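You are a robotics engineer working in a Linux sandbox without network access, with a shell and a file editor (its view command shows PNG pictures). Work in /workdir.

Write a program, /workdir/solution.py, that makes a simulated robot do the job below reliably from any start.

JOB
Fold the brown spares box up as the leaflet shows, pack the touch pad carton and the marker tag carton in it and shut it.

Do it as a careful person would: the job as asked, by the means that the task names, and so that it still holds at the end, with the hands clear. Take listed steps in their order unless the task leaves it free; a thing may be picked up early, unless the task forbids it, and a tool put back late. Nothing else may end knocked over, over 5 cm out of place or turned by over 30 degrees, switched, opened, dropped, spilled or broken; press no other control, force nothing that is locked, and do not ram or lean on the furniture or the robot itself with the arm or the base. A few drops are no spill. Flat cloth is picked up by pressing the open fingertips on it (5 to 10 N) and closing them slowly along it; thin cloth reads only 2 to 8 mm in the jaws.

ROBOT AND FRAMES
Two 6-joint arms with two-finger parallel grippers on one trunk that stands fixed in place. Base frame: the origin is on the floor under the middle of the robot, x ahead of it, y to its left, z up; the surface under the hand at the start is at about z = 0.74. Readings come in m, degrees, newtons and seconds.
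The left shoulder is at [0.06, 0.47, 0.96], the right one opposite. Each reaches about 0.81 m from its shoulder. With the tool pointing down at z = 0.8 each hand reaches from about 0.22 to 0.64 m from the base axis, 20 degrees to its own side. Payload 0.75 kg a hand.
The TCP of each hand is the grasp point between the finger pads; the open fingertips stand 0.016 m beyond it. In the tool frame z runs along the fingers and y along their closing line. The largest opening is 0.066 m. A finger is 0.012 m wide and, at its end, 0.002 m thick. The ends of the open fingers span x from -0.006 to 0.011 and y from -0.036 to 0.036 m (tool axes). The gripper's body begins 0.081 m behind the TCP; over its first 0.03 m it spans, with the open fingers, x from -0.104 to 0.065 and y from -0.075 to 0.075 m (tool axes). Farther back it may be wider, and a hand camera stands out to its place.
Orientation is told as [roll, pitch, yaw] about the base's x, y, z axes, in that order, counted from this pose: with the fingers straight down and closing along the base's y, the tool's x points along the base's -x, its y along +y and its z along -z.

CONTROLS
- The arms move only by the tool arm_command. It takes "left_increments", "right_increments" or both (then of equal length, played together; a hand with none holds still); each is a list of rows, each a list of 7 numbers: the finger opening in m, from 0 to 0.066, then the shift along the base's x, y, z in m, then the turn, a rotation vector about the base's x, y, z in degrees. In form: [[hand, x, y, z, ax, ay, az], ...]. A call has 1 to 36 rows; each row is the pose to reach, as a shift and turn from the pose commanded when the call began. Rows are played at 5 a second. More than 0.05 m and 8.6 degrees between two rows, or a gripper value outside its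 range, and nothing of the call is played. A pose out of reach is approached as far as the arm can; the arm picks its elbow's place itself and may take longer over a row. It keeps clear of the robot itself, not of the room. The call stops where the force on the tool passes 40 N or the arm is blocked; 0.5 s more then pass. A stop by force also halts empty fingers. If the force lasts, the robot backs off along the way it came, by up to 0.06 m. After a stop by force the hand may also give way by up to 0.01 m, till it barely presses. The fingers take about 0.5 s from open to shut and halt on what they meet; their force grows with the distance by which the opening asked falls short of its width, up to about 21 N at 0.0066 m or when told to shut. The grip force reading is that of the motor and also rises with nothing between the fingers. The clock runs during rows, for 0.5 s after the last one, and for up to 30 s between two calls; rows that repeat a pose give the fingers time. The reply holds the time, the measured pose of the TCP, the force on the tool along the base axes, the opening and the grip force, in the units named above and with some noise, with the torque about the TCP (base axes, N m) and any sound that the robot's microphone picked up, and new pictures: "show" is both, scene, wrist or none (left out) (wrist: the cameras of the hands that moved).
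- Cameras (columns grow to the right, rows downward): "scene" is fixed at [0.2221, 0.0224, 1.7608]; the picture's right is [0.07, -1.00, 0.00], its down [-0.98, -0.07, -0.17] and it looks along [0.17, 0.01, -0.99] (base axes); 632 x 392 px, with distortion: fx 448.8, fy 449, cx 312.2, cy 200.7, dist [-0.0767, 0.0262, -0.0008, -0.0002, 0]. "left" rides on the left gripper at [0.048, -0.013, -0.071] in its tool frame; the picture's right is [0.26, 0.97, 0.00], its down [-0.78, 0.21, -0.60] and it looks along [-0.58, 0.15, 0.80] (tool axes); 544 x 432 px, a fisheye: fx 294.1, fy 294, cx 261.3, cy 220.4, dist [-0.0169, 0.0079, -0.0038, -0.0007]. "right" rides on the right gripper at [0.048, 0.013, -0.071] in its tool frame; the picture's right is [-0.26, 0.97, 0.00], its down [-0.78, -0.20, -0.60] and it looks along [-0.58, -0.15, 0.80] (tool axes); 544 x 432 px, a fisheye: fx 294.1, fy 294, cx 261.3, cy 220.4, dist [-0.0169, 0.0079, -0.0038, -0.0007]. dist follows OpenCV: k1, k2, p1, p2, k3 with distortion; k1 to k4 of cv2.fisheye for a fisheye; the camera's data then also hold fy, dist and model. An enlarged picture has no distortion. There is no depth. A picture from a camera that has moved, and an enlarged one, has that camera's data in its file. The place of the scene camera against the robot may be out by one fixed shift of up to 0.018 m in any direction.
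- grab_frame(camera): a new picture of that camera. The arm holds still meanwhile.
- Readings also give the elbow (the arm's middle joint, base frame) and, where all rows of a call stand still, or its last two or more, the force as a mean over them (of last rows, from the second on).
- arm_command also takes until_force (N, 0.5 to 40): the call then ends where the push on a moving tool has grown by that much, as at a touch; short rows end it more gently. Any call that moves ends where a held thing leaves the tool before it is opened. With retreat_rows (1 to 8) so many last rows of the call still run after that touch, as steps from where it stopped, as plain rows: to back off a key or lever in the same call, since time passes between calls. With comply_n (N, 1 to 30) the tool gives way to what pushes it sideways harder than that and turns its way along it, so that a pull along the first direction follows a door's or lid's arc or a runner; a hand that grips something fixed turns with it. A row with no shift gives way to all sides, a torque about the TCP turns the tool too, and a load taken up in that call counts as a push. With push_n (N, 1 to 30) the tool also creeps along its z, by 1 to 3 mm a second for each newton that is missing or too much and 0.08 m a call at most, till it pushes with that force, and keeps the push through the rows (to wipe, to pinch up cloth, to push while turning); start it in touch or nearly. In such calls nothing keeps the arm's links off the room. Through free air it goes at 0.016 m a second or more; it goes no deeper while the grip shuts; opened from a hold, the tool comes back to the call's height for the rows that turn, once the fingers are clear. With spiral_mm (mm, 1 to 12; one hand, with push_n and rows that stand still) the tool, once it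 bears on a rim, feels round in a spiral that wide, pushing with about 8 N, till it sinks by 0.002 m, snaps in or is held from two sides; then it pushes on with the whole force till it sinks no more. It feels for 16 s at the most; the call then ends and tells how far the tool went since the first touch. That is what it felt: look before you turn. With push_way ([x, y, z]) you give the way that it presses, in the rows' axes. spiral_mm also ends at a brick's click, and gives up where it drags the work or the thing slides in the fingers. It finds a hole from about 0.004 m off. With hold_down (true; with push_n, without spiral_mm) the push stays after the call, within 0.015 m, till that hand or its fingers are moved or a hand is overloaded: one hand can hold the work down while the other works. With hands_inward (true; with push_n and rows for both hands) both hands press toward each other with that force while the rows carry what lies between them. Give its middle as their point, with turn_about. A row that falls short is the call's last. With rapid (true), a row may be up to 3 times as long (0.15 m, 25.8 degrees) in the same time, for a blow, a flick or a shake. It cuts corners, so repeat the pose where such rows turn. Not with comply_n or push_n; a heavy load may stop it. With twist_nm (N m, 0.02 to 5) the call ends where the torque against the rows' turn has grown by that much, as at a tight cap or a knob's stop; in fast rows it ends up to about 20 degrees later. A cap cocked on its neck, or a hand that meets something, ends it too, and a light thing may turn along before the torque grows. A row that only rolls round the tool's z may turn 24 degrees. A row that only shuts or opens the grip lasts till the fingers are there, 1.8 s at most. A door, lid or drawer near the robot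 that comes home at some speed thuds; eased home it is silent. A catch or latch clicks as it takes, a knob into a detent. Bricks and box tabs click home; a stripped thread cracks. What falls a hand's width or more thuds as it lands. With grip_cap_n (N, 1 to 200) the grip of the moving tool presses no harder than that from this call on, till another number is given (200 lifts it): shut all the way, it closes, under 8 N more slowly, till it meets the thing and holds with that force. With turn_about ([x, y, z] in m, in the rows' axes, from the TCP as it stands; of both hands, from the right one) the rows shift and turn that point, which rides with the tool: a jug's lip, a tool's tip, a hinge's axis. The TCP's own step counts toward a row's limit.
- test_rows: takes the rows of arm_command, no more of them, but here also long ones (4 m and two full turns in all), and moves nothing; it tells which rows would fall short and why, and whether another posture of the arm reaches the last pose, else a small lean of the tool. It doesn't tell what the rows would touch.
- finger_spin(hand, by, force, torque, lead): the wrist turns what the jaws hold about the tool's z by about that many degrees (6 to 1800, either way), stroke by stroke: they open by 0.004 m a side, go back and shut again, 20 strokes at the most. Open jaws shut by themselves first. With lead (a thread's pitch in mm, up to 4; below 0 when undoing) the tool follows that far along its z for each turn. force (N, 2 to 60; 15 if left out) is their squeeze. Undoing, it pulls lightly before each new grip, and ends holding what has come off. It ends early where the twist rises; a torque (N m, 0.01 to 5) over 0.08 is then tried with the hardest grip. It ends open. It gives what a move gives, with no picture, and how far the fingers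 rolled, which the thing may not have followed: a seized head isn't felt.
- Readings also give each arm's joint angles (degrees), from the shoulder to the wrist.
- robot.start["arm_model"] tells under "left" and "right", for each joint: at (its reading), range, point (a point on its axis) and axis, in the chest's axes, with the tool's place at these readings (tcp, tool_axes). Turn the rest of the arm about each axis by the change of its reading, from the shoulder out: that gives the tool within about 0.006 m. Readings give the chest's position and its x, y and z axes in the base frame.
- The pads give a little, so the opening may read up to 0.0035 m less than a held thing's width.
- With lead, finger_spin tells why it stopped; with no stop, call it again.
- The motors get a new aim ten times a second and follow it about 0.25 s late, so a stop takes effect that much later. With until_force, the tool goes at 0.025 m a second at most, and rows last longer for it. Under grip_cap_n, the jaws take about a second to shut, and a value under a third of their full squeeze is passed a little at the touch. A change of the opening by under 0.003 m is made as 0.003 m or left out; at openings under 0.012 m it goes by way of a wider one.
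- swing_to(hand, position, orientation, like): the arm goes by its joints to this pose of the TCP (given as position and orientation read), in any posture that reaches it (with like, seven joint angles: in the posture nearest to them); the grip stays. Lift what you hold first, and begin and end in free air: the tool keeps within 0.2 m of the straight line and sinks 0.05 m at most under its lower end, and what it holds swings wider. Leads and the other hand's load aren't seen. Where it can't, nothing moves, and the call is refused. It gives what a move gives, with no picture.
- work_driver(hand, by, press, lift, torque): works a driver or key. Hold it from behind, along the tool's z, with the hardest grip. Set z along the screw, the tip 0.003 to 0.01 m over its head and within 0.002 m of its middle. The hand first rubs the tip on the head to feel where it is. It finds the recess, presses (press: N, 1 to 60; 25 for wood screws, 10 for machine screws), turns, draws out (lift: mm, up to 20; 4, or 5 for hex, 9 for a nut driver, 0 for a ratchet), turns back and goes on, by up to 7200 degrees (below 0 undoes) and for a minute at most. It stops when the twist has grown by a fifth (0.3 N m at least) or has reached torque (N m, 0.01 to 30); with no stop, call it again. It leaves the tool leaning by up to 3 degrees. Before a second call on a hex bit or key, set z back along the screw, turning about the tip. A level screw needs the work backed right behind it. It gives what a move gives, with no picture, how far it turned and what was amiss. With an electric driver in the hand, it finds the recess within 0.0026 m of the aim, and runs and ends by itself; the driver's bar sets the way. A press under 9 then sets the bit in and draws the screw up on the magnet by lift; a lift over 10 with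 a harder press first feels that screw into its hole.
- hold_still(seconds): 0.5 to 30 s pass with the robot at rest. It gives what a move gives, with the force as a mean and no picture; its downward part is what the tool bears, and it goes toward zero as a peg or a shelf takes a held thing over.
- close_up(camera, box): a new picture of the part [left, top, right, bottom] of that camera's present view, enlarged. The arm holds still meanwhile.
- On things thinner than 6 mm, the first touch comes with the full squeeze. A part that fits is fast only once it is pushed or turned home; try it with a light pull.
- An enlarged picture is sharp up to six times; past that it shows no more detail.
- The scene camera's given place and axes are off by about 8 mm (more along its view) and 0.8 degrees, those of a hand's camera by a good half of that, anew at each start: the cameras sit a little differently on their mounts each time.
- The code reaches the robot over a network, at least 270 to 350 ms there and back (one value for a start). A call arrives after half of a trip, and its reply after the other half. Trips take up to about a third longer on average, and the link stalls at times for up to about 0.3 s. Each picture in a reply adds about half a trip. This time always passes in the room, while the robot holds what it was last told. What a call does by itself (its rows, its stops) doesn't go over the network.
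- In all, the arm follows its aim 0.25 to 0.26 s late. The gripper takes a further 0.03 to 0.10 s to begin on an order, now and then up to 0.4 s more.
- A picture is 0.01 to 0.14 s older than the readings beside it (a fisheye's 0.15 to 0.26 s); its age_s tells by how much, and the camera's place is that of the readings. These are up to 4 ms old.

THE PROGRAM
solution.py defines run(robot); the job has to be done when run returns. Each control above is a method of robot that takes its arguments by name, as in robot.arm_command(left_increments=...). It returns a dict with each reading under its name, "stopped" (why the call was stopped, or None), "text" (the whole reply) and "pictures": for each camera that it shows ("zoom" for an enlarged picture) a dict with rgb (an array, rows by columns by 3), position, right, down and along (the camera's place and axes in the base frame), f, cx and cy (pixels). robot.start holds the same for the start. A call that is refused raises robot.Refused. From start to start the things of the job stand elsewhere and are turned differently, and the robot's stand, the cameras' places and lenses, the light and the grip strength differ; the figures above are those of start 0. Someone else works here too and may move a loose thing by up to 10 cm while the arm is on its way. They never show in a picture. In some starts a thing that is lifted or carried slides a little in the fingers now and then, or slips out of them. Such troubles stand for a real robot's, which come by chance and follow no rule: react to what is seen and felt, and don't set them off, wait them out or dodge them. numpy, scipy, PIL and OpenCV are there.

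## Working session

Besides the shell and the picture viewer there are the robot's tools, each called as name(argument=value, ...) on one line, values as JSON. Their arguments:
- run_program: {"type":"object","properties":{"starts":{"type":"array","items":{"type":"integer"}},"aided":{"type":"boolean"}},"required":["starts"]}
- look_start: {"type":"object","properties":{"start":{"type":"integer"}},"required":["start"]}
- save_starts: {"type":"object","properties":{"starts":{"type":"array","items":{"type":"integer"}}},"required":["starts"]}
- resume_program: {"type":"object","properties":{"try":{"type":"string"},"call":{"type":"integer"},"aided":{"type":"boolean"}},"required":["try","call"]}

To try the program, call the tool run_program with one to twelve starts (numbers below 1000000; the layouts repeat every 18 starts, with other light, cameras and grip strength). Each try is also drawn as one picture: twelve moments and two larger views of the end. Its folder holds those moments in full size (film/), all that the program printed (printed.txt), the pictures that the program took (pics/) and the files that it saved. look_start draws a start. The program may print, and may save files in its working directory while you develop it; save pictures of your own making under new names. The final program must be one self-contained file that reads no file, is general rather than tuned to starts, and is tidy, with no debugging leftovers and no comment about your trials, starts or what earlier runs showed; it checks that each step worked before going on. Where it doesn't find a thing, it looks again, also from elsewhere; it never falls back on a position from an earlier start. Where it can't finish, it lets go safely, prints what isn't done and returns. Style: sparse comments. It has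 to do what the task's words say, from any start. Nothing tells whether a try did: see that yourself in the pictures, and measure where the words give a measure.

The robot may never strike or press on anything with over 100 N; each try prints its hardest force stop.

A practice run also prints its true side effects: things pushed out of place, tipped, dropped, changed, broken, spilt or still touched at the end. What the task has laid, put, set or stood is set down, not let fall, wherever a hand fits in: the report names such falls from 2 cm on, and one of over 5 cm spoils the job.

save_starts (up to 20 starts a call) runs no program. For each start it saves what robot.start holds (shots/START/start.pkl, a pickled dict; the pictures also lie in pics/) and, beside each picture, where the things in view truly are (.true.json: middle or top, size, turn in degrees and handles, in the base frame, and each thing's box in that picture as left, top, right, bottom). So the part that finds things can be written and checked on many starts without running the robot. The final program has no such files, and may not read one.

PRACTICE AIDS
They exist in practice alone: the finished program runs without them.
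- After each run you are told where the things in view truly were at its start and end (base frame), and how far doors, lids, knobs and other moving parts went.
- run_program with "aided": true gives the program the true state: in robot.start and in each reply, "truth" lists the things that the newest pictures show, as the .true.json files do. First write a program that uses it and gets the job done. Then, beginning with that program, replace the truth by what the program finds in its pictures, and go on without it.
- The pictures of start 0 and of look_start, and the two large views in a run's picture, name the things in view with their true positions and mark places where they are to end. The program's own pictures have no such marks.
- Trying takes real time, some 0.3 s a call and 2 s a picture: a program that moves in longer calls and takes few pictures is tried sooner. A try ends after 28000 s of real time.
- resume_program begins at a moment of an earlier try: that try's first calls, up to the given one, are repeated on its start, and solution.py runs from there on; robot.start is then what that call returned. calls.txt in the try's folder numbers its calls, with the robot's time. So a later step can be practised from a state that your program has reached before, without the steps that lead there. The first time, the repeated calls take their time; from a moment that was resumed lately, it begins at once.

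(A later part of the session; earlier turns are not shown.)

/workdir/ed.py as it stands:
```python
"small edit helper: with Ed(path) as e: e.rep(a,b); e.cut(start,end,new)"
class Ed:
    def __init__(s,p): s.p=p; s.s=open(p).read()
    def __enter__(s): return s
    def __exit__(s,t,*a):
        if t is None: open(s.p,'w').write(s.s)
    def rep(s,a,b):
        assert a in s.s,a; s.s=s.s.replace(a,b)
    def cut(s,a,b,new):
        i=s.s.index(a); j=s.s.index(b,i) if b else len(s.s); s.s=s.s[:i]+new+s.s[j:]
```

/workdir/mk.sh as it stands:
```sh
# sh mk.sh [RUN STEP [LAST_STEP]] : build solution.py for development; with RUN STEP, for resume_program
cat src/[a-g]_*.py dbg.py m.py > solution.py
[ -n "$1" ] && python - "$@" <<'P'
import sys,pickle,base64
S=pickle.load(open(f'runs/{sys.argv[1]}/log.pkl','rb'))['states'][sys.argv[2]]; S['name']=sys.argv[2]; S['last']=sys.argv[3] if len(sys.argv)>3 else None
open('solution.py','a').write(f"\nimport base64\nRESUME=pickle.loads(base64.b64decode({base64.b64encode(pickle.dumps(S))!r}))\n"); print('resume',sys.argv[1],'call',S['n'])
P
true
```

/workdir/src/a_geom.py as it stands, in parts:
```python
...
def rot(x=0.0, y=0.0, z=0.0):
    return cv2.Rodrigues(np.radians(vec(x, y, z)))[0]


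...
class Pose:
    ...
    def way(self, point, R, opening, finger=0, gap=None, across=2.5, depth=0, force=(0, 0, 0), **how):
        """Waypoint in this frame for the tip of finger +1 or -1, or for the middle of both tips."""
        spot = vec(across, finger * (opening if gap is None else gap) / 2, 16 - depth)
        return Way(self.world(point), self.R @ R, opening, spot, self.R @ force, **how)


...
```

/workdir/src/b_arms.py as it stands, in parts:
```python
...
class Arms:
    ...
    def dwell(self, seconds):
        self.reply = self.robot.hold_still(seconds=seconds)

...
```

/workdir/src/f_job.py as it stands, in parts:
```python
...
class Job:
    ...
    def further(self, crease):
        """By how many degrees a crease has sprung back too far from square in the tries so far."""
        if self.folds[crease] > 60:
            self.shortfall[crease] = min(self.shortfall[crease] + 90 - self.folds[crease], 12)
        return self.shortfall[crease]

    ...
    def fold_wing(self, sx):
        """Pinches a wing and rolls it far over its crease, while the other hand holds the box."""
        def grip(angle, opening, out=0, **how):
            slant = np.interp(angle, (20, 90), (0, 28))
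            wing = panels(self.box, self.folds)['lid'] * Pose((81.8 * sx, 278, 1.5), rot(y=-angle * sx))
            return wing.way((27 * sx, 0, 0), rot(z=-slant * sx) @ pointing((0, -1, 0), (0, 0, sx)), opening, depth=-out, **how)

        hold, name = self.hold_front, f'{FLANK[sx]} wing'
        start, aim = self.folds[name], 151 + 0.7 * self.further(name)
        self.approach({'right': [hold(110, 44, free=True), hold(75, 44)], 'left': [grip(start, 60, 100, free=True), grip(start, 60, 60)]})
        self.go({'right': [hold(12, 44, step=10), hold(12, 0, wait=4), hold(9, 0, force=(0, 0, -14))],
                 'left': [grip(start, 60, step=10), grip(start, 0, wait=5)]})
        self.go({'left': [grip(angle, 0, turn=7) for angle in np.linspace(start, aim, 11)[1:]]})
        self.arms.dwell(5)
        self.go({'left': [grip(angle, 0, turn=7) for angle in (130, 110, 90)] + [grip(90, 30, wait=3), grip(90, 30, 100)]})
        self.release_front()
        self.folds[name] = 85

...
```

```bash
cd /workdir; cat src/d_vis.py
```

```text
# Pictures

class Picture:
    """A picture with its camera, and its colours as steps in warmth and green from the table's."""

    def __init__(self, data):
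        self.data = data
        self.given = Pose(vec(*data['position']) * 1000, np.column_stack([data['right'], data['down'], data['along']]))
        self.camera = self.given
        logs = np.log(cv2.GaussianBlur(data['rgb'].astype(np.float32), (0, 0), 0.7) + 4)
        self.light = logs.mean(2)
        colour = np.dstack([logs[..., 0] - logs[..., 2], logs[..., 1] - (logs[..., 0] + logs[..., 2]) / 2])
        self.colour = colour - self.table_colour(colour[self.light > np.log(60)][::5])
        self.table = (np.linalg.norm(self.colour, axis=2) < 0.13) & (self.light > np.log(40))
        self.sharp = cv2.GaussianBlur(abs(self.light - cv2.GaussianBlur(self.light, (0, 0), 1.5)), (0, 0), 1)

    @staticmethod
    def table_colour(samples):
        """The bluest colour that covers a fair part of the picture."""
        samples = samples[abs(samples[:, 1] - 0.03) < 0.1]
        for warmth in np.arange(-0.6, -0.02, 0.02):
            if (abs(samples[:, 0] - warmth) < 0.04).sum() > 800:
                for _ in range(4):
                    colour = np.median(samples[abs(samples[:, 0] - warmth) < 0.08], axis=0)
                    warmth = colour[0]
                return colour
        return vec(-0.2, 0.03)

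    def toward(self, hue):
        """How far each pixel's colour lies from the table's (0) toward a hue (1), and how far aside of that."""
        return self.colour @ hue / norm(hue) ** 2, abs(self.colour @ (-hue[1], hue[0])) / norm(hue)

    def share(self, hue):
        share, aside = self.toward(hue)
        return share, (share > 0.62) & (share < 1.5) & (aside < 0.08 + 0.08 * norm(hue)) & (self.light > np.log(25))

    def clear(self, pixels):
        return (pixels > 4).all(-1) & (pixels < vec(*self.table.shape[::-1]) - 5).all(-1)

    def project(self, points, camera=None):
        data = self.data
        x, y, z = np.moveaxis((camera or self.camera).local(points), -1, 0)
        k = data.get('dist')
        if data.get('model') == 'fisheye':
            radius = np.hypot(x, y) + 1e-9
            angle = np.minimum(np.arctan2(radius, z), 1.4)
            scale = angle * np.polyval([*k[::-1], 1], angle ** 2) / radius
            x, y = x * scale, y * scale
        else:
            x, y = x / np.maximum(z, 1), y / np.maximum(z, 1)
            if k is not None:
                r2 = np.minimum(x * x + y * y, 2)
                scale = 1 + r2 * (k[0] + r2 * (k[1] + r2 * k[4]))
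                x, y = (x * scale + 2 * k[2] * x * y + k[3] * (r2 + 2 * x * x),
                        y * scale + 2 * k[3] * x * y + k[2] * (r2 + 2 * y * y))
        return np.stack([data['cx'] + data['f'] * x, data['cy'] + data.get('fy', data['f']) * y], axis=-1)

    def at(self, image, points):
        return sample(image, self.project(points), 0)


def sample(image, pixels, order=1):
    return map_coordinates(image.astype(np.float32), [pixels[..., 1], pixels[..., 0]], order=order)


def unit(vectors):
    return vectors / (np.linalg.norm(vectors, axis=-1, keepdims=True) + 1e-12)


class Contour:
    """The samples of a shape's outline against the table that a camera sees."""

    def __init__(self, picture, camera, slabs, poses):
        rows = []
        for index, slab in enumerate(slabs):
            pose = poses[slab.part]
            sight = pose.local(camera.p) - slab.points
            rim = (sight * slab.out).sum(1) * (sight * slab.face).sum(1) < 0
            away = unit(np.cross(slab.along, sight))
            away *= np.sign((away * (slab.out + slab.face)).sum(1, keepdims=True))
            rows.append(np.column_stack([np.full(len(rim), index), slab.points, pose.world(slab.points),
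                                         slab.along @ pose.R.T, away @ pose.R.T])[rim])
        index, local, points, along, away = np.split(np.vstack(rows), [1, 4, 7, 10], axis=1)
        pixels = picture.project(points, camera)
        normals = unit(picture.project(points + along, camera) - pixels)[:, ::-1] * (1, -1)
        scale = (normals * (picture.project(points + away, camera) - pixels)).sum(1, keepdims=True)
        seen = picture.clear(pixels)
        for offset in (0.3, 2, 5):
            seen &= render(slabs, poses, camera.p, points + away * offset / abs(scale))[1] == 0
        self.picture = picture
        self.index, self.local = index[seen, 0].astype(int), local[seen]
        self.pixels, self.normals = pixels[seen], (normals * np.sign(scale))[seen]

    def match(self, hue, reach):
        """Looks across the outline, up to reach pixels either way, for a step from the hue to the table."""
        share, inside = self.picture.share(hue)
        offsets = np.arange(-reach - 3, reach + 3.1, 0.5)
        line = self.pixels[:, None] + self.normals[:, None] * offsets[:, None]
        level, inside, table = sample(share, line), sample(inside, line, 0), sample(self.picture.table, line, 0)
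        step = (level[:, 3:-9] - level[:, 9:-3]) * inside[:, :-12] * table[:, 12:] * (1 - 0.2 * abs(offsets[6:-6]) / reach)
        best, rows = step.argmax(1), np.arange(len(step))[:, None]
        near = best[:, None] + np.arange(13)
        blend = (0.8 - level) * np.exp(sample(self.picture.light, line))
        slope = np.maximum(np.diff(blend[rows, near], axis=1), 0) ** 2 + 1e-12
        self.shift = (slope * (offsets[near[:, 1:]] - 0.25)).sum(1) / slope.sum(1)
        self.found = step.max(1, initial=0) > 0.3
        self.missed = ~self.found & (np.maximum(table.mean(1), inside.mean(1)) > 0.9)

    def misfit(self, camera, turns, shifts):
        """Pixels by which the outline misses the steps found, with each slab turned and shifted as given."""
        index, use = self.index[self.found], self.found
        pixels = self.picture.project(shifts[index] + np.einsum('nij,nj->ni', turns[index], self.local[use]), camera)
        return ((pixels - self.pixels[use]) * self.normals[use]).sum(1) - self.shift[use]


def fit_edges(pictures, slabs, hue, predict, spread, reaches, further=lambda change: ()):
    """Finds the change, of about the given spread, at which predict's cameras and poses match the pictures."""
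    change, contours = np.zeros(len(spread)), []
    for reach in reaches:
        cameras, poses = predict(change * spread)
        contours = [Contour(picture, camera, slabs, poses) for picture, camera in zip(pictures, cameras)]
        for contour in contours:
            contour.match(hue, reach)

        def misfit(guess):
            moved, placed = predict(guess * spread)
            turns, shifts = (np.array([getattr(placed[slab.part], key) for slab in slabs]) for key in 'Rp')
            error = np.concatenate([contour.misfit(camera, turns, shifts) for contour, camera in zip(contours, moved)])
            return np.r_[np.sign(error) * np.sqrt(np.log1p((error * 4 / reach) ** 2)), guess, further(guess * spread)]

        change = least_squares(misfit, change, method='lm', max_nfev=4 * (len(change) + 1)).x
    return change * spread, contours


class Patch:
    """Sight lines of a picture across some points, along which card or table is seen."""

    def __init__(self, picture, points):
        self.eye, middle = picture.camera.p, points.mean(0)
        frame, distance = Pose(self.eye, pointing(middle - self.eye, (0, 1, 0))), norm(middle - self.eye)
        local = frame.local(points)
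        spots = local[:, :2] * distance / np.maximum(local[:, 2:], 60)
        low, high = spots.min(0) - 8, spots.max(0) + 8
        cell = max(np.sqrt(np.prod(high - low) / 12000), 0.8)
        grid = np.meshgrid(np.arange(low[0], high[0], cell), np.arange(low[1], high[1], cell), distance)
        targets = frame.world(np.reshape(grid, (3, -1)).T)
        pixels = picture.project(targets)
        share, aside = (sample(image, pixels) for image in picture.toward(CARD_HUE))
        light = sample(picture.light, pixels)
        known = (share > -0.2) & (share < 1.8) & (aside < 0.14) & (light > np.log(22)) & picture.clear(pixels)
        self.targets, self.card, self.light, self.area = targets[known], share[known] > 0.5, light[known], cell ** 2
        self.sharp = np.minimum(sample(picture.sharp, pixels[known]) / 0.1, 1)

    def mismatch(self, label):
        """Area that the labels do not explain: each face is card of one brightness, and its cut edges show sharply."""
        faces, light = label[self.card], self.light[self.card]
        mean = np.bincount(faces, light, 1) / np.maximum(np.bincount(faces, None, 1), 1)
        shading = np.where(faces > 0, np.minimum(2.2 * (light - mean[faces]) ** 2, 0.8), 1)
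        edges = 6 * (0.45 - self.sharp[(label > 0) & (label % 2 == 0)])
        return self.area * (shading.sum() + edges.sum() + (label[~self.card] > 0).sum())


def likeliest(pictures, floor, folds, guesses):
    """The guess at some creases' angles that explains the pictures best; where they tell nothing, the nearest."""
    moving = hanging_on(guesses[0])
    shapes = [panels(floor, {**folds, **guess}) for guess in guesses]
    costs = vec(*(sum(abs(angle - folds[name]) for name, angle in guess.items()) for guess in guesses)) * 4
    for picture in pictures:
        patch = Patch(picture, np.vstack([outline(moving, poses) for poses in shapes]))
        rest = render([slab for slab in BOX_SLABS if slab not in moving], shapes[0], patch.eye, patch.targets)
        costs += [patch.mismatch(render(moving, poses, patch.eye, patch.targets, rest)[1]) for poses in shapes]
    return guesses[np.argmin(costs)]


def rough_guesses(crease):
    if crease == 'front wall':
        curls = (0, 0), (20, 10), (40, 20), (55, 30), (55, 60), (70, 80), (83, 96)
        return [dict(zip(FRONT, (angle, *curl))) for angle in range(0, 91, 10) for curl in curls]
    if crease == 'back wall':
        return [{crease: a, 'lid': b} for a in range(-2, 91, 10) for b in range(-8, 96, 5)]
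    return [{crease: a} for a in range(-45 if 'ear' in crease else -3, 106, 3)]


def agreement(contours):
    """The share of the predicted outline that the pictures confirm, of what they can tell."""
    found, missed = (sum(getattr(contour, kind).sum() for contour in contours) for kind in ('found', 'missed'))
    return found / (found + missed + 5)


def fit_box(pictures, pose, folds, reaches, slabs=BOX_SLABS, play=()):
    """The box's pose and creases, each within about its play, from its outline; and how well they agree with it."""
    play = dict(play)

    def state(change):
        return slid(pose, change), {**folds, **{name: folds[name] + turn for name, turn in zip(play, change[3:])}}

    def predict(change):
        return [picture.camera for picture in pictures], panels(*state(change))

    change, contours = fit_edges(pictures, slabs, CARD_HUE, predict, vec(15, 15, 4, *play.values()), reaches)
    return *state(change), agreement(contours)


def measure_box(pictures, pose, folds, worked):
    """Like fit_box, where the worked creases may stand at any angle."""
    steady = [slab for slab in BOX_SLABS if slab not in hanging_on(worked)]
    pose, folds, _ = fit_box(pictures, pose, folds, (30, 14, 6, 3), steady)
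    play, lone = dict.fromkeys(CREASES, 1), []
    for crease in worked:
        guess = likeliest(pictures, pose, folds, rough_guesses(crease))
        folds.update(guess)
        play.update(dict.fromkeys(guess, 2 if len(guess) == 1 else 6))
        lone += [crease] * (len(guess) == 1)
    pose, folds, fit = fit_box(pictures, pose, folds, (16, 8, 4, 3), play=play)
    for crease in lone:
        folds.update(likeliest(pictures, pose, folds, [{crease: folds[crease] + turn} for turn in range(-3, 4)]))
    return pose, folds, fit


def table_grid(x, y, half, cell, z=TABLE):
    steps = np.arange(-half, half + 0.1, cell)
    return np.dstack([*np.meshgrid(x + steps, y + steps, indexing='ij'), np.full((len(steps),) * 2, z)])


def search_box(picture, pose, folds, turns):
    """Coarse pose of the box anywhere within reach, from its shape in a view of the whole table."""
    grid = table_grid(400, 0, 650, 5)
    seen = picture.at(picture.share(CARD_HUE)[1], grid) - picture.at(picture.table, grid)
    patch = table_grid(*pose.p[:2], 380, 5)
    shape = render(BOX_SLABS, panels(pose, folds), picture.camera.p, patch.reshape(-1, 3))[1] > 0
    shape = shape.reshape(patch.shape[:2]).astype(np.float32)
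    shape = 2 * shape - cv2.dilate(shape, np.ones((9, 9)))
    score, cell, turn = best_match(seen, shape, turns)
    return Pose.on_table(*grid[cell][:2], heading(pose.R[:, 0]) + turn) if score > 0.25 else None


def best_match(maps, shapes, turns):
    """Score, cell and turn at which the shapes fit the maps best."""
    middle, found = len(shapes) // 2, []
    for turn in turns:
        turned = cv2.warpAffine(shapes, cv2.getRotationMatrix2D((middle, middle), turn, 1), shapes.shape[:2])
        _, score, _, (col, row) = cv2.minMaxLoc(cv2.matchTemplate(maps, turned, cv2.TM_CCORR))
        found.append((score / abs(shapes).sum(), (row + middle, col + middle), turn))
    return max(found)


def search_carton(pictures, carton, middle, reach, drops=(0,), needed=0.42):
    """Pose of a carton near a point, or a drop below that, from its white label and coloured rim; or None."""
    x, y, _ = abs(table_grid(0, 0, 64, 2)).transpose(2, 0, 1)
    label, top = (np.clip(np.minimum(carton.width * kx - x, carton.length * ky - y) / 2 + 0.5, 0, 1)
                  for kx, ky in ((0.4, 0.42), (0.5, 0.5)))
    shapes = np.dstack([2 * label - top, 2 * top - 2.5 * label]).astype(np.float32)
    found = []
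    for picture, drop in product(pictures, drops):
        grid = table_grid(*middle[:2], reach + 64, 2, middle[2] + carton.height - drop)
        pixels = picture.project(grid)
        known = picture.clear(pixels) & (sample(picture.light, pixels) > np.log(32))
        share, aside = (sample(image, pixels) for image in picture.toward(carton.hue))
        glare = np.percentile(np.r_[picture.light[picture.table], 6], 40) + 0.25
        white = (np.linalg.norm(picture.colour - WHITE_HUE, axis=2) < 0.26) & (~picture.table | (picture.light > min(glare, 5.5)))
        rim = np.where(aside < 0.25 + 0.15 * share, np.clip(5 * share - 2, -1, 1), -1)
        maps = np.dstack([2 * sample(white, pixels) - 1, rim]) * known[..., None]
        found.append(best_match(maps.astype(np.float32), shapes, range(0, 180, 3)))
    score, cell, turn = max(found)
    return Pose.on_table(*grid[cell][:2], turn) if score > needed else None


def clutter(picture):
    """Points all over whatever stands on the table, and points beyond its edges."""
    grid = table_grid(400, 0, 600, 5)
    table = picture.at(picture.table, grid).astype(np.uint8)
    hull = cv2.convexHull(cv2.findNonZero(cv2.morphologyEx(table, cv2.MORPH_OPEN, np.ones((9, 9)))))
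    top = cv2.erode(cv2.fillConvexPoly(np.zeros_like(table), hull, 1), np.ones((9, 9)))
    taken = cv2.morphologyEx(top * (1 - table), cv2.MORPH_OPEN, np.ones((3, 3)))
    return grid[::2, ::2][taken[::2, ::2] > 0], grid[::2, ::2][top[::2, ::2] == 0]
```

```bash
cd /workdir; ls runs | tail -12; grep -n "" runs/061_start30/trace.txt | sed -n '/state 12$/,/state 21$/p' | cut -c1-220 | head -120
```

```text
059_start17
060_start14
061_start19
061_start22
061_start24
061_start26
061_start29
061_start30
061_start31
061_start33
061_start34
061_start35
114:-- state 12
115:#115 t454 raise_back [408.2  36.    1.8] L[-26.8 401.4 119.8] o0.0 F[1 1 4] R[ -0.6 -86.5  75.6] o43.7 F[1 3 4] 
116:#116 t458 raise_back [408.2  36.2   1.8] R[  1.3 -88.5  12.2] o8.4 F[-3 -4  6] 
117:#117 t459 raise_back [397.   35.5  -0.1] R[  1.3 -88.8  12.5] o8.4 F[12 14 -5] 
118:#118 t461 raise_back [395.1  18.7  -0.2] R[  1.5 -76.4  13. ] o8.4 F[10 11 -7] tilt23 bw=-2
119:#119 t464 raise_back [395.3  25.2  -0.7] L[-26.2 327.2  54.2] o0.0 F[2 1 4] tilt23 bw=36
120:#120 t467 raise_back [395.3  34.4  -0.8] R[  1.7 -88.5  12.2] o8.4 F[-5 -9 17] tilt1 bw=11 lid=9
121:#121 t472 raise_back [395.7  34.4  -0.8] L[ -1.9 148.1 158.9] o0.0 F[-7  4  2] tilt1 bw=61 lid=14
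122:#122 t478 raise_back [395.7  35.1  -0.8] L[-3.1 93.7 42.3] o0.0 F[-5  6  5] NB=90 FB=90 bw=90 lid=3
123:#123 t483 raise_back [396.   35.   -0.6] 
124:#124 t489 raise_back [396.1  35.3  -0.7] L[-29.8 390.4 269.2] o0.0 F[ 1  0 -4] bw=39 lid=2
125:#125 t492 raise_back [396.1  35.3  -0.7] R[ -1.3 -88.5  99.6] o40.3 F[-1  0 -5] 
126:#126 t495 raise_back. [396.   35.5  -0.7] L[-75.9 328.7 309.9] o66.1 F[ 3  1 -2] R[ -69.7 -244.3  247.7] o66.1 F[9 6 1] 
127:== raise_back #127 [396.7  35.4  -0.5] bw=39 lid=2
128:-- state 13
129:#128 t508 fold_wing+1 [396.   35.4  -0.7] L[107.8 279.3 161. ] o59.8 F[ 1 -1  4] R[  0.8 -88.3  73.2] o44.1 F[-2 -3  3] 
130:#129 t514 fold_wing+1 [396.1  36.2  -0.7] L[108.5 233.7 119.5] o2.1 F[-2  1  3] R[  0.6 -88.7  11.7] o8.4 F[-7 -9 16] 
131:#130 t521 fold_wing+1 [395.7  36.5  -0.5] L[ 60.7 228.  129.7] o2.4 F[10 -1 -4] lid=-2 Fw=146 fl=-22
132:#131 t526 fold_wing+1 [395.7  36.9  -0.4] bw=40
133:#132 t532 fold_wing+1 [396.3  37.   -0.7] L[ 81.4 252.1 234.1] o30.1 F[ 2 -1 -5] Fw=85 fl=-4
134:#133 t534 fold_wing+1 [396.3  37.1  -0.7] R[  0.4 -89.2  99.3] o40.3 F[ 1  1 -6] 
135:#134 t539 fold_wing+1. [396.2  37.1  -0.8] L[-74.9 328.2 309.4] o66.1 F[8 0 2] R[ -67.4 -247.3  247.3] o66.1 F[9 5 0] 
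136:== fold_wing+1 #135 [396.9  37.3  -0.6] bw=40 Fw=87
137:-- state 14
138:#136 t550 fold_wing-1 [396.3  37.1  -0.7] L[-108.2  281.5  158.5] o59.8 F[0 0 4] R[  1.3 -85.5  76.8] o44.1 F[3 2 4] 
139:#137 t556 fold_wing-1 [396.1  37.7  -0.7] L[-107.4  234.9  119.9] o2.1 F[0 1 2] R[  2.  -88.6  12. ] o8.4 F[ -6 -10  16] bw=39
140:#138 t563 fold_wing-1 [397.5  38.2  -1.5] L[-64.3 229.5 128.3] o2.8 F[-10   4   1] bw=42 lid=-4 Nw=144 fl=-19
141:#139 t569 fold_wing-1 [398.1  38.2  -1.5] bw=43 lid=-6 fl=-17
142:#140 t574 fold_wing-1 [397.7  38.3  -1.4] L[-86.  254.5 231.6] o30.1 F[ 2  0 -6] bw=39 lid=-3 Nw=84 fl=-5
143:#141 t577 fold_wing-1 [397.7  38.2  -1.4] R[  0.4 -89.5  99.7] o40.3 F[ 0  1 -6] 
144:#142 t581 fold_wing-1. [397.6  38.2  -1.3] L[-80.2 328.2 310.1] o66.1 F[ 1 -1 -6] R[ -65.4 -247.7  248.9] o66.1 F[8 6 2] 
145:== fold_wing-1 #143 [398.2  38.5  -1.2] bw=40 lid=-4 Nw=84
146:-- state 15
147:#144 t592 fold_flap [397.7  38.2  -1.4] L[  0.4 331.5 171.1] o59.8 F[1 0 4] R[  0.6 -85.8  75.9] o44.1 F[1 2 4] 
148:#145 t598 fold_flap [397.7  39.3  -1.4] L[ -0.1 276.7 137.1] o2.1 F[1 0 2] R[  1.7 -88.8  11.9] o8.4 F[-2 -1 15] fl=-4
149:#146 t604 fold_flap [398.2  39.5  -1.4] L[  0.  262.  139.1] o2.1 F[-7  6  3] bw=36 fl=108
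150:#147 t609 fold_flap [398.2  39.6  -1.4] L[  0.2 265.3 214.4] o30.1 F[ 2 -1 -7] fl=55
151:#148 t612 fold_flap [398.2  39.6  -1.4] R[ -0.1 -89.8 100.2] o40.3 F[ 2  3 -7] 
152:#149 t615 fold_flap. [398.   39.7  -1.4] L[-79.4 326.4 308.1] o66.1 F[8 0 1] R[ -64.  -247.2  246.3] o66.1 F[9 5 2] 
153:== fold_flap #150 [398.2  39.5  -1.2] bw=36 fl=54
154:-- state 16
155:#151 t630 pack [398.4  39.5  -1.3] L[-108.9  457.5  259.6] o66.1 F[8 1 2] R[ -86.1 -539.9  260.1] o66.1 F[8 1 2] 
156:#152 t630 pack [398.4  39.5  -1.3] 
157:#154 t644 pack [398.1  39.6  -1.4] R[ -49.1 -296.7   80.3] o66.1 F[3 1 4] 
158:#155 t650 pack [398.1  39.6  -1.4] R[ -47.7 -301.     4.4] o0.0 F[-4 -2  2] 
159:#156 t654 pack [398.1  39.6  -1.4] L[-109.6  458.1  309.2] o66.1 F[ 1 -1 -5] R[ -28.5 -292.1  116.3] o24.8 F[ 0  0 -6] 
160:#157 t656 pack. [398.1  39.6  -1.4] L[-80.3 326.9 309.7] o66.1 F[ 0 -1  5] R[ -65.1 -245.2  246.9] o65.5 F[7 5 0] 
161:== pack #158 [398.3  39.5  -1.2] 
162:-- state 17
163:#159 t665 pack [398.4  39.5  -1.3] L[-107.8  459.2  259.1] o66.1 F[7 0 3] R[ -85.7 -541.9  260.3] o65.5 F[9 0 2] 
164:#160 t665 pack [398.4  39.5  -1.3] 
165:#162 t679 pack [398.1  39.5  -1.4] R[ -23.3 -382.9   81.4] o65.5 F[2 1 4] 
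166:#163 t684 pack [398.1  39.5  -1.4] R[ -24.2 -386.6    4.5] o50.8 F[-2  0  4] 
167:#164 t692 pack [398.2  39.4  -1.4] L[-79.3 330.4 310.7] o66.1 F[-6  0 -3] R[35.4  1.4 81.9] o50.8 F[-12 -14   1] 
168:#165 t697 pack [400.8  39.7  -1.4] R[36.2 -2.2 13.6] o50.8 F[-10 -11   8] tilt2 
169:#166 t700 pack [402.6  39.3  -0.4] R[30.1 -3.1 97.6] o56.7 F[ 0  1 -7] 
170:#167 t705 pack. [402.5  39.4  -0.4] L[-79.  330.3 310.1] o66.1 F[ 1 -1  2] R[ -73.9 -245.9  248. ] o65.8 F[9 6 0] 
171:== pack #168 [402.8  39.5  -0.3] 
172:-- state 18
173:#169 t713 pack [402.3  39.3  -0.5] L[-105.2  459.5  261.5] o66.1 F[7 0 2] R[ -96.3 -539.2  260. ] o65.8 F[8 0 2] 
174:#170 t713 pack [402.3  39.3  -0.5] 
175:#172 t727 pack [402.5  39.4  -0.4] R[ 175.5 -261.4   81.4] o65.8 F[2 1 4] 
176:#173 t732 pack [402.5  39.4  -0.4] R[ 174.9 -262.1    4.2] o49.0 F[-5 -4  5] 
177:#174 t740 pack [402.5  39.4  -0.4] L[-74.2 328.9 312.1] o66.1 F[-5 -1 -2] R[-36.2   0.2  80.9] o49.0 F[-10 -13   1] 
178:#175 t744 pack [402.5  39.4  -0.4] R[-33.8   1.6   7.8] o49.0 F[2 2 4] 
179:#176 t748 pack [401.9  39.2  -0.5] R[-33.9   1.4  99.7] o54.9 F[ 0  1 -7] 
180:#177 t752 pack. [401.9  39.2  -0.5] L[-73.9 328.8 310.9] o66.1 F[0 1 4] R[ -69.5 -245.6  249.1] o66.1 F[9 5 1] 
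181:== pack #178 [402.1  39.2  -0.4] 
182:-- state 19
183:#179 t760 close_lid [401.9  39.2  -0.5] L[-29.9 404.  105.2] o56.0 F[-1  0  4] R[   0.5 -122.3   96.1] o11.9 F[-6 -5  4] 
184:#180 t764 close_lid [401.9  39.3  -0.5] L[ -9.  286.1  79.1] o56.0 F[ 3  1 -7] R[ -0.2 -92.7  46.2] o13.6 F[-6 -8 14] 
185:#181 t770 close_lid [402.   39.9  -0.5] L[  0.9 108.5  69.1] o56.0 F[-5  4  5] bw=88 lid=4
186:#182 t774 close_lid [406.6  37.   -1.9] L[-0.9 82.7 63.4] o56.7 F[-9 13 13] NB=98 FB=96 wt=81 iw=98 bw=91 lid=41 Nw=83
187:#183 t780 close_lid [409.6  31.2  -0.6] R[ -7.6 -62.4 141.3] o28.7 F[1 1 6] Ns=89 NB=100 FB=100 Nw=80 fl=96
188:#184 t782 close_lid [409.4  30.5  -0.6] L[-2.  85.5 60.8] o56.7 F[8 2 6] R[ -8.1 -58.3 122.4] o33.9 F[-7 -9  3] fl=103
189:#185 t784 close_lid [404.7  27.3  -1.3] L[-2.4 85.3 61.2] o56.3 F[4 4 6] R[ -8.5 -44.  112.3] o30.8 F[-7 -9  4] NB=97 FB=96 fl=122
190:#186 t788 close_lid [396.2  13.3  -0.3] L[-3.8 90.8 60. ] o56.0 F[1 0 3] R[ -4.3 -32.5  71.1] o30.8 F[2 1 4] NB=94 FB=94 lid=37 fl=70
191:#187 t790 close_lid [405.  -21.4   1.1] L[  0.8 136.9  58.5] o56.0 F[-3  2  3] R[ -7.5 -10.4  59.5] o36.0 F[-10 -14   1] NB=92 FB=90 bw=65 lid=22 fl=78
192:#188 t794 close_lid [404.9 -24.7   1.1] R[ -4.1  -7.4 109.5] o36.0 F[ 1  1 -6] bw=63 fl=74
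193:#189 t795 close_lid [404.9 -25.7   1.1] L[  2.2 177.4 110.4] o56.0 F[ 8 -4 -5] bw=50
194:#190 t798 close_lid. [404.9 -25.5   1.1] L[-65.3 396.6 310.6] o66.1 F[ 4  0 -3] R[ -77.6 -180.4  247.1] o65.8 F[9 5 2] bw=45 lid=20
195:== close_lid #191 [405.2 -25.5   1.3] bw=47 lid=19 Nw=79 Fw=89 fl=73
196:-- state 20
197:#192 t810 move_home [404.9 -25.7   1. ] R[  0.7 -87.9  76.7] o43.7 F[3 1 3] 
198:#193 t814 move_home [404.  -24.8   0.8] R[  1.2 -88.8  13.6] o8.4 F[-2 -1  6] bw=44
199:#194 t817 move_home [397.5  31.6  -0.6] R[  0.8 -88.8  13.4] o8.4 F[ -9 -13   5] 
200:#195 t820 move_home [397.5  31.8  -0.6] R[ -2.4 -85.5  98.3] o40.3 F[ 1  0 -6] 
201:#196 t823 move_home. [397.5  31.9  -0.5] L[-76.3 333.1 310. ] o66.1 F[8 1 3] R[ -71.  -242.9  247. ] o66.1 F[9 5 2] 
202:== move_home #197 [397.8  32.   -0.3] bw=45 lid=19 Nw=79 Fw=88 fl=73
203:-- state 21
```

```bash
cd /workdir; for r in runs/061_* runs/056_* runs/055_*; do echo "$r: $(grep -E '^== fold_wing' $r/trace.txt | sed -E 's/== fold_wing//; s/\[[^]]*\]//' | tr '\n' '|')  sides: $(grep -E '^== fold_side' $r/trace.txt | sed -E 's/== fold_side//; s/\[[^]]*\]//; s/ +/ /g' | cut -d' ' -f3 | tr '\n' ' ')"; done
```

```text
runs/061_start19: +1 #132  bw=41 Fw=86|-1 #140  bw=39 lid=-2 Nw=85|  sides: Fs=18 Fs=88 Ns=28 Ns=90 
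runs/061_start22: +1 #132  bw=40 Fw=87|-1 #140  bw=40 lid=-2 Nw=84|  sides: Fs=17 Fs=86 Ns=27 Ns=91 
runs/061_start24: +1 #130  bw=41 Fw=88|-1 #138  bw=41 lid=-2 Nw=85|  sides: Fs=25 Fs=86 Ns=28 Ns=87 
runs/061_start26: +1 #132  bw=39 Fw=86|-1 #140  bw=39 Nw=86|  sides: Fs=19 Fs=88 Ns=27 Ns=88 
runs/061_start29: +1 #136  bw=40 Fw=86|-1 #144  bw=39 Nw=84|  sides: Fs=17 Fs=89 Ns=26 Ns=89 
runs/061_start30: +1 #135  bw=40 Fw=87|-1 #143  bw=40 lid=-4 Nw=84|  sides: Fs=18 Fs=88 Ns=27 Ns=89 
runs/061_start31: +1 #132  bw=42 Fw=88|-1 #140  bw=42 lid=-7 Nw=84|  sides: Fs=22 Fs=90 Ns=27 Ns=88 
runs/061_start33: +1 #136  bw=39 Fw=86|-1 #144  bw=38 lid=-4 Nw=86|  sides: Fs=23 Fs=85 Ns=27 Ns=91 
runs/061_start34: +1 #132  bw=38 Fw=87|-1 #140  bw=38 lid=-2 Nw=85|  sides: Fs=19 Fs=88 Ns=25 Ns=87 
runs/061_start35: +1 #144  bw=39 Fw=87|-1 #152  bw=40 lid=-2 Nw=85|  sides: Fs=19 Fs=88  Ns=28 Ns=88 
runs/056_start0: +1 #131  bw=40 Fw=86|-1 #139  bw=42 lid=-3 Nw=85|  sides: Fs=22 Fs=86 Ns=27 Ns=88 
runs/056_start14: +1 #137  bw=38 lid=-2 Fw=84|-1 #145  bw=36 Nw=86|  sides: Fs=27 Fs=88 Ns=26 Ns=86 
runs/056_start17: +1 #133  bw=39 Fw=86|-1 #141  bw=38 lid=-3 Nw=85 ERR fl+10|  sides: Fs=21 Fs=88 Ns=26 Ns=87 
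runs/056_start2: +1 #132  bw=39 Fw=86|-1 #140  bw=40 Nw=85|  sides: Fs=20 Fs=89 Ns=28 Ns=88 
runs/056_start5: +1 #132  bw=40 lid=-2 Fw=86|-1 #140  bw=41 lid=-3 Nw=85|  sides: Fs=31 Fs=88 Ns=28 Ns=91 
runs/056_start9: +1 #132  bw=40 Fw=87|-1 #140  bw=40 Nw=86|  sides: Fs=22 Fs=88 Ns=27 Ns=87 
runs/055_start10: +1 #136  bw=35 lid=4 Fw=85 ERR bw-4|-1 #144  bw=37 lid=2 Nw=86|  sides: Fs=20 Fs=87 Ns=27 Ns=89 
runs/055_start3: +1 #132  bw=32 lid=5 Fw=85 ERR wt+12 iw-10 bw-6|-1 #140  bw=30 lid=9 Nw=85 ERR wt+12 iw-10 bw-7|  sides: Fs=17 Fs=88 Ns=26 Ns=86 
runs/055_start7: +1 #132  bw=29 lid=8 Fw=83 ERR bw-9 lid+11|-1 #140  bw=25 lid=13 Nw=84 ERR bw-12 lid+13|  sides: Fs=21 Fs=88 Ns=24 Ns=91 
```

```bash
cd /workdir; cp -r src old/src_ctx9; python - <<'P'
from ed import Ed
with Ed('src/f_job.py') as e:
    e.rep("151 + 0.7 * self.further(name)","160 + 0.5 * self.further(name)")
    e.rep("""np.linspace(start, aim, 11)[1:]]})
        self.arms.dwell(5)""","""np.linspace(start, aim, 11)[1:]]})
        self.arms.dwell(10)""")
P
sh mk.sh 061_start30 13 "near wing"
```

```text
resume 061_start30 call 127
```

resume_program(try="061_start30", call=127, aided=true)

```text
start 30: the program ran to its end; ended at 584 s after 16 calls; force stops 0; side effects: none; picture: runs/062_start30/film.png
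truly, at the start (base frame, m): brown spares box middle [0.441, 0.029, 0.741], turned 6.0 degrees; touch pad carton middle [0.342, -0.258, 0.749], turned 114.0 degrees; brown spares box inside top [0.44, 0.03, 0.743], turned 6.0 degrees; marker tag carton middle [0.575, -0.221, 0.749], turned 92.0 degrees; brown spares box left side middle [0.331, 0.016, 0.741], turned to 0.0 degrees (shut 90.0, open 0.0); brown spares box left back ear middle [0.318, 0.131, 0.741], turned to 0.0 degrees (shut 90.0, open 0.0); brown spares box back wall middle [0.428, 0.144, 0.741], turned to -0.0 degrees (shut 90.0, open 0.0); brown spares box left lid wing middle [0.315, 0.246, 0.741], turned to 0.0 degrees (shut 90.0, open 0.0); brown spares box left front ear middle [0.344, -0.1, 0.741], turned to -0.0 degrees (shut 90.0, open 0.0); brown spares box lid middle [0.415, 0.254, 0.741], turned to 0.0 degrees (shut 90.0, open 0.0); brown spares box front wall middle [0.454, -0.086, 0.741], turned to -0.0 degrees (shut 90.0, open 0.0); brown spares box right side middle [0.551, 0.041, 0.741], turned to 0.0 degrees (shut 90.0, open 0.0); brown spares box right back ear middle [0.537, 0.156, 0.741], turned to 0.0 degrees (shut 90.0, open 0.0); brown spares box inner wall middle [0.46, -0.14, 0.741], turned to 0.0 degrees (shut 90.0, open 0.0); brown spares box wall top middle [0.457, -0.113, 0.741], turned to -0.0 degrees (shut 90.0, open 0.0); tennis ball middle [0.499, -0.36, 0.777], turned -78.0 degrees
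truly, at the end (base frame, m): brown spares box middle [0.396, 0.039, 0.741], turned -1.0 degrees; touch pad carton middle [0.342, -0.258, 0.749], turned 114.0 degrees; brown spares box inside top [0.396, 0.041, 0.743], turned -1.0 degrees; marker tag carton middle [0.575, -0.221, 0.749], turned 92.0 degrees; brown spares box lid flap middle [0.401, 0.323, 0.886], turned to -4.6 degrees (shut 90.0, open 0.0); brown spares box left lid wing middle [0.316, 0.23, 0.841], turned to 86.9 degrees (shut 90.0, open 0.0); brown spares box wall top middle [0.394, -0.05, 0.79], turned to 81.1 degrees (shut 90.0, open 0.0); brown spares box lid middle [0.4, 0.237, 0.824], turned to -2.4 degrees (shut 90.0, open 0.0); brown spares box front wall middle [0.394, -0.053, 0.766], turned to 89.5 degrees (shut 90.0, open 0.0); brown spares box inner wall middle [0.394, -0.046, 0.767], turned to 98.0 degrees (shut 90.0, open 0.0); brown spares box right lid wing middle [0.482, 0.227, 0.841], turned to 88.0 degrees (shut 90.0, open 0.0); tennis ball middle [0.499, -0.36, 0.777], turned -78.0 degrees; small black dish middle [0.499, -0.36, 0.75], turned -78.0 degrees; brown spares box left side middle [0.309, 0.041, 0.766], turned to 90.0 degrees (shut 90.0, open 0.0); brown spares box right side middle [0.483, 0.037, 0.766], turned to 88.9 degrees (shut 90.0, open 0.0); brown spares box left back ear middle [0.338, 0.128, 0.765], turned to 89.9 degrees (shut 90.0, open 0.0)
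truly, parts that move: brown spares box left side turns from 90 (shut) to 0 (open) degrees: 0 at the start, 0 to 157.6 on the way, 90 at the end; brown spares box left back ear turns from 90 (shut) to 0 (open) degrees: 0 at the start, -67.6 to 157.4 on the way, 89.9 at the end; brown spares box back wall turns from 90 (shut) to 0 (open) degrees: -0 at the start, -2.3 to 90.5 on the way, 38.7 at the end; brown spares box left lid wing turns from 90 (shut) to 0 (open) degrees: 0 at the start, 0 to 145.9 on the way, 86.9 at the end; brown spares box left front ear turns from 90 (shut) to 0 (open) degrees: -0 at the start, -67.7 to 154.8 on the way, 89.6 at the end; brown spares box lid turns from 90 (shut) to 0 (open) degrees: 0 at the start, -11.5 to 13.6 on the way, -2.4 at the end; brown spares box front wall turns from 90 (shut) to 0 (open) degrees: -0 at the start, -0 to 90.5 on the way, 89.5 at the end; brown spares box right side turns from 90 (shut) to 0 (open) degrees: 0 at the start, 0 to 147.4 on the way, 88.9 at the end
The box is folded, packed and shut.
tries
11
== fold_wing-1 #143 [398.7  37.7  -1.2] bw=39 lid=-3 Nw=87
```

```bash
cd /workdir; cut -c1-200 runs/062_start30/trace.txt; ls runs/062_start30/film
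```

```text
-- state 0
-- state 1
#128 t502 fold_wing+1 [396.   35.4  -0.7] L[108.4 279.1 160.3] o59.8 F[1 0 4] R[  1.  -88.4  74.6] o44.1 F[2 3 5] Ns=90 Fs=89 NF=90 FF=90 NB=90 FB=90 fw=90 wt=80 iw=98 bw=39 lid=2
#129 t508 fold_wing+1 [396.1  36.2  -0.7] L[109.2 234.7 119.8] o2.1 F[0 1 2] R[  0.8 -88.8  12.2] o8.4 F[ -8 -10  17] iw=100
#130 t515 fold_wing+1 [396.   36.5  -0.6] L[ 59.9 233.3 127.8] o3.8 F[1 1 3] tilt1 bw=41 lid=-6 Fw=148 fl=-16
#131 t526 fold_wing+1 [395.7  36.6  -0.5] tilt1 fl=-14
#132 t531 fold_wing+1 [396.4  36.7  -0.9] L[ 80.6 252.7 234.3] o30.1 F[ 3  0 -5] bw=39 lid=-2 Fw=88
#133 t534 fold_wing+1 [396.4  36.7  -0.9] R[  0.5 -88.6  99.4] o40.3 F[ 2  0 -6] iw=98
#134 t538 fold_wing+1. [396.3  36.7  -0.9] L[-75.9 328.7 309.4] o66.1 F[ 9 -1  2] R[ -66.9 -246.6  247.7] o66.1 F[8 6 1] 
== fold_wing+1 #135 [397.   36.9  -0.7] bw=39 lid=-2 Fw=90
-- state 2
#136 t548 fold_wing-1 [396.4  36.7  -0.9] L[-108.1  288.1  151.2] o59.8 F[1 1 5] R[  0.6 -85.3  76.3] o44.1 F[2 2 4] 
#137 t554 fold_wing-1 [396.5  37.7  -1. ] L[-108.7  238.7  113.7] o2.1 F[1 2 2] R[  1.9 -88.8  12. ] o8.4 F[-5 -6 16] 
#138 t560 fold_wing-1 [397.6  37.7  -1.6] L[-63.2 237.4 118.4] o4.6 F[-10   5   2] bw=42 lid=-11 Nw=146 fl=-16
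#139 t571 fold_wing-1 [398.5  37.6  -1.6] fl=-15
#140 t576 fold_wing-1 [398.2  37.6  -1.4] L[-85.1 264.2 225. ] o30.1 F[ 2 -1 -6] bw=39 lid=-2 Nw=87 fl=-5
#141 t579 fold_wing-1 [398.2  37.5  -1.4] R[ -1.2 -88.8  98.9] o40.3 F[ 0  1 -7] 
#142 t583 fold_wing-1. [398.   37.7  -1.4] L[-80.4 328.1 310. ] o66.1 F[ 2 -1 -4] R[ -66.1 -247.8  249. ] o66.1 F[8 5 2] 
== fold_wing-1 #143 [398.7  37.7  -1.2] bw=39 lid=-3 Nw=87
00_0s.png
01_31s.png
02_67s.png
03_99s.png
04_130s.png
05_167s.png
06_198s.png
07_259s.png
08_329s.png
09_412s.png
10_489s.png
11_584s.png
```

View /workdir/runs/062_start30/film.png

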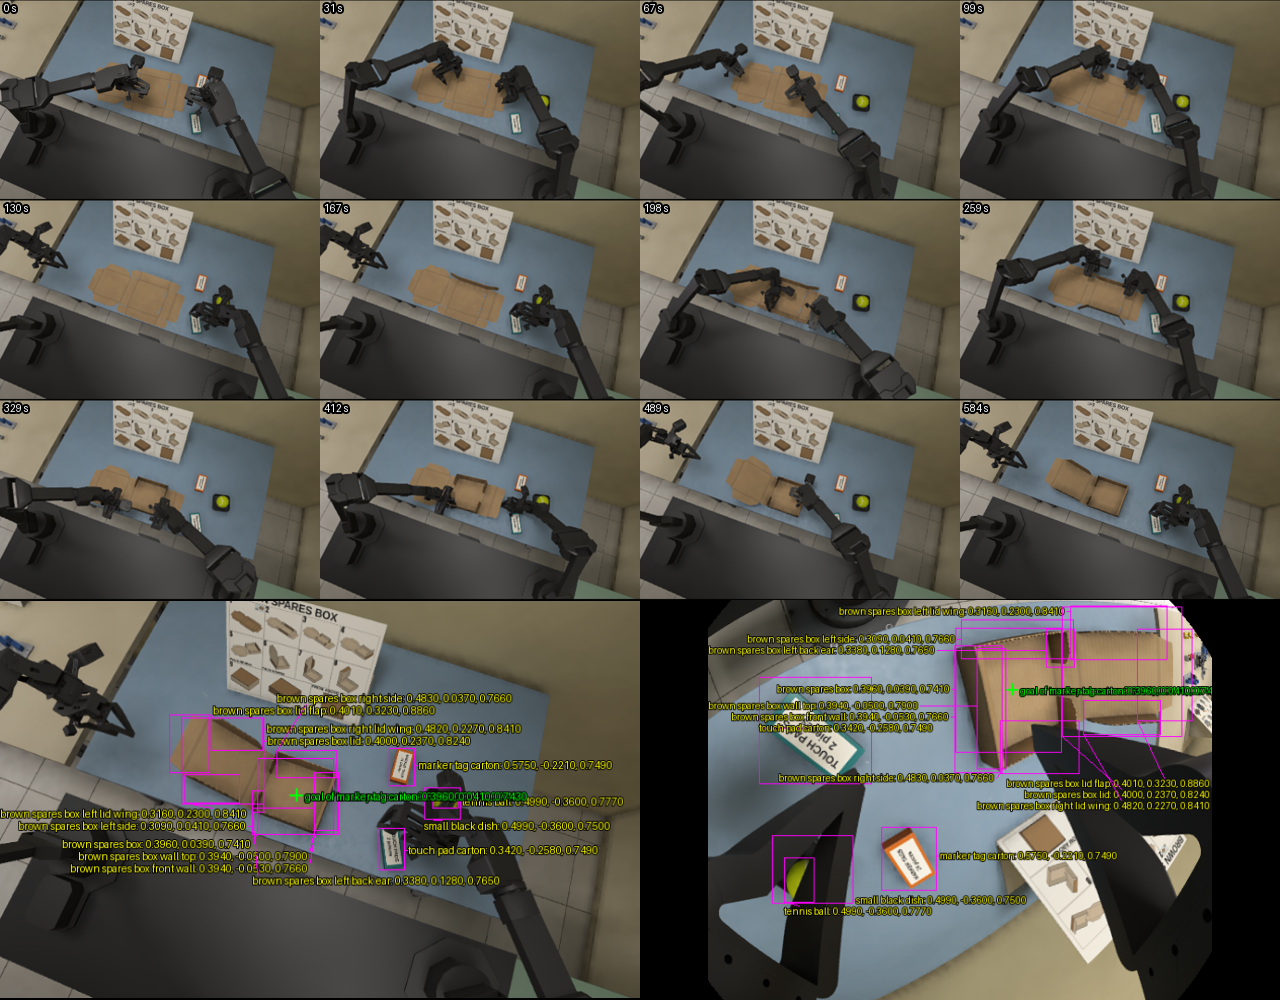

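```bash
cd /workdir; python - <<'P'
from ed import Ed
with Ed('src/f_job.py') as e:
    e.rep("Pose((81.8 * sx, 278, 1.5), rot(y=-angle * sx))","Pose((81.8 * sx, 282, 1.5), rot(y=-angle * sx))")
    e.rep("wing.way((27 * sx, 0, 0)","wing.way((32 * sx, 0, 0)")
P
sh mk.sh 061_start30 13 "near wing"
```

```text
resume 061_start30 call 127
```

resume_program(try="061_start30", call=127, aided=true)

```text
start 30: the program ran to its end; ended at 586 s after 16 calls; force stops 0; side effects: none; picture: runs/063_start30/film.png
truly, at the start (base frame, m): brown spares box middle [0.441, 0.029, 0.741], turned 6.0 degrees; touch pad carton middle [0.342, -0.258, 0.749], turned 114.0 degrees; brown spares box inside top [0.44, 0.03, 0.743], turned 6.0 degrees; marker tag carton middle [0.575, -0.221, 0.749], turned 92.0 degrees; brown spares box left side middle [0.331, 0.016, 0.741], turned to 0.0 degrees (shut 90.0, open 0.0); brown spares box left back ear middle [0.318, 0.131, 0.741], turned to 0.0 degrees (shut 90.0, open 0.0); brown spares box back wall middle [0.428, 0.144, 0.741], turned to -0.0 degrees (shut 90.0, open 0.0); brown spares box left lid wing middle [0.315, 0.246, 0.741], turned to 0.0 degrees (shut 90.0, open 0.0); brown spares box left front ear middle [0.344, -0.1, 0.741], turned to -0.0 degrees (shut 90.0, open 0.0); brown spares box lid middle [0.415, 0.254, 0.741], turned to 0.0 degrees (shut 90.0, open 0.0); brown spares box front wall middle [0.454, -0.086, 0.741], turned to -0.0 degrees (shut 90.0, open 0.0); brown spares box right side middle [0.551, 0.041, 0.741], turned to 0.0 degrees (shut 90.0, open 0.0); brown spares box right back ear middle [0.537, 0.156, 0.741], turned to 0.0 degrees (shut 90.0, open 0.0); brown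 spares box inner wall middle [0.46, -0.14, 0.741], turned to 0.0 degrees (shut 90.0, open 0.0); brown spares box wall top middle [0.457, -0.113, 0.741], turned to -0.0 degrees (shut 90.0, open 0.0); tennis ball middle [0.499, -0.36, 0.777], turned -78.0 degrees
truly, at the end (base frame, m): brown spares box middle [0.395, 0.039, 0.741], turned -1.0 degrees; touch pad carton middle [0.342, -0.258, 0.749], turned 114.0 degrees; brown spares box inside top [0.395, 0.041, 0.743], turned -1.0 degrees; marker tag carton middle [0.575, -0.221, 0.749], turned 92.0 degrees; brown spares box lid flap middle [0.401, 0.325, 0.883], turned to -6.0 degrees (shut 90.0, open 0.0); brown spares box left lid wing middle [0.317, 0.231, 0.84], turned to 89.9 degrees (shut 90.0, open 0.0); brown spares box wall top middle [0.394, -0.049, 0.79], turned to 81.4 degrees (shut 90.0, open 0.0); brown spares box lid middle [0.399, 0.238, 0.823], turned to -3.0 degrees (shut 90.0, open 0.0); brown spares box front wall middle [0.394, -0.053, 0.766], turned to 89.5 degrees (shut 90.0, open 0.0); brown spares box inner wall middle [0.394, -0.046, 0.767], turned to 97.6 degrees (shut 90.0, open 0.0); brown spares box right lid wing middle [0.481, 0.228, 0.84], turned to 89.8 degrees (shut 90.0, open 0.0); tennis ball middle [0.499, -0.36, 0.777], turned -78.0 degrees; small black dish middle [0.499, -0.36, 0.75], turned -78.0 degrees; brown spares box left side middle [0.309, 0.041, 0.766], turned to 90.0 degrees (shut 90.0, open 0.0); brown spares box right side middle [0.482, 0.037, 0.766], turned to 88.9 degrees (shut 90.0, open 0.0); brown spares box left back ear middle [0.338, 0.128, 0.765], turned to 90.0 degrees (shut 90.0, open 0.0)
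truly, parts that move: brown spares box left side turns from 90 (shut) to 0 (open) degrees: 0 at the start, 0 to 90 on the way, 90 at the end; brown spares box left back ear turns from 90 (shut) to 0 (open) degrees: 0 at the start, 0 to 90 on the way, 90 at the end; brown spares box back wall turns from 90 (shut) to 0 (open) degrees: -0 at the start, -0 to 41 on the way, 38.9 at the end; brown spares box left lid wing turns from 90 (shut) to 0 (open) degrees: 0 at the start, 0 to 150.7 on the way, 89.9 at the end; brown spares box left front ear turns from 90 (shut) to 0 (open) degrees: -0 at the start, -0 to -0 on the way, -0 at the end; brown spares box lid turns from 90 (shut) to 0 (open) degrees: 0 at the start, -6.4 to 1.9 on the way, -3 at the end; brown spares box front wall turns from 90 (shut) to 0 (open) degrees: -0 at the start, -0 to 90.1 on the way, 89.5 at the end; brown spares box right side turns from 90 (shut) to 0 (open) degrees: 0 at the start, 0 to 88.9 on the way, 88.9 at the end
The box is folded, packed and shut.
tries
11
== fold_wing-1 #143 [398.3  37.9  -1.3] bw=41 lid=-5 Nw=89
```

```bash
cd /workdir; cut -c1-200 runs/063_start30/trace.txt
```

```text
-- state 0
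-- state 1
#128 t502 fold_wing+1 [396.1  35.3  -0.7] L[113.1 282.7 163.5] o59.8 F[1 0 4] R[  0.5 -88.5  74.3] o44.1 F[0 1 5] Ns=90 Fs=89 NB=90 FB=90 fw=90 wt=80 iw=98 bw=39 lid=2
#129 t508 fold_wing+1 [396.1  36.4  -0.7] L[113.8 236.8 122.5] o2.1 F[-4  1  3] R[  0.9 -88.5  11.8] o8.4 F[-2 -3 16] 
#130 t515 fold_wing+1 [395.6  36.2  -0.5] L[ 55.  233.5 132.4] o2.8 F[1 0 3] tilt1 lid=-2 Fw=152 fl=-16
#131 t526 fold_wing+1 [395.5  36.5  -0.4] tilt1 
#132 t531 fold_wing+1 [396.2  37.   -0.9] L[ 81.  251.5 241.1] o30.1 F[ 3  0 -5] Fw=90 fl=-5
#133 t534 fold_wing+1 [396.2  37.   -0.9] R[  1.  -88.8  99.3] o40.3 F[ 1  2 -7] 
#134 t538 fold_wing+1. [396.2  37.   -0.9] L[-75.4 328.4 309.3] o66.1 F[ 9 -1  1] R[ -67.  -247.2  247.3] o66.1 F[10  6  1] 
== fold_wing+1 #135 [396.8  37.   -0.6] bw=40 lid=-2 Fw=91
-- state 2
#136 t549 fold_wing-1 [396.2  37.   -0.9] L[-113.9  287.7  157. ] o59.8 F[1 1 4] R[  1.5 -86.   76.8] o44.1 F[1 2 4] 
#137 t555 fold_wing-1 [396.2  37.1  -0.8] L[-112.3  240.3  119.5] o2.1 F[1 1 4] R[  2.3 -88.6  12.2] o8.4 F[-3 -4 16] wt=82
#138 t562 fold_wing-1 [397.5  37.8  -1.6] L[-59.3 236.7 125.8] o3.2 F[-10   5   2] lid=-4 Nw=150 fl=-17
#139 t572 fold_wing-1 [398.1  37.7  -1.6] bw=41 lid=-6
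#140 t578 fold_wing-1 [397.8  37.6  -1.4] L[-85.7 259.4 234.5] o30.1 F[ 2 -1 -6] bw=39 lid=-3 Nw=90 fl=-6
#141 t580 fold_wing-1 [397.8  37.5  -1.4] R[ -0.3 -89.   99.5] o40.3 F[ 0  1 -6] 
#142 t585 fold_wing-1. [397.7  37.7  -1.3] L[-80.4 327.6 309.5] o66.1 F[ 0 -1 -5] R[ -64.9 -248.1  248.6] o66.1 F[9 5 2] 
== fold_wing-1 #143 [398.3  37.9  -1.3] bw=41 lid=-5 Nw=89
```

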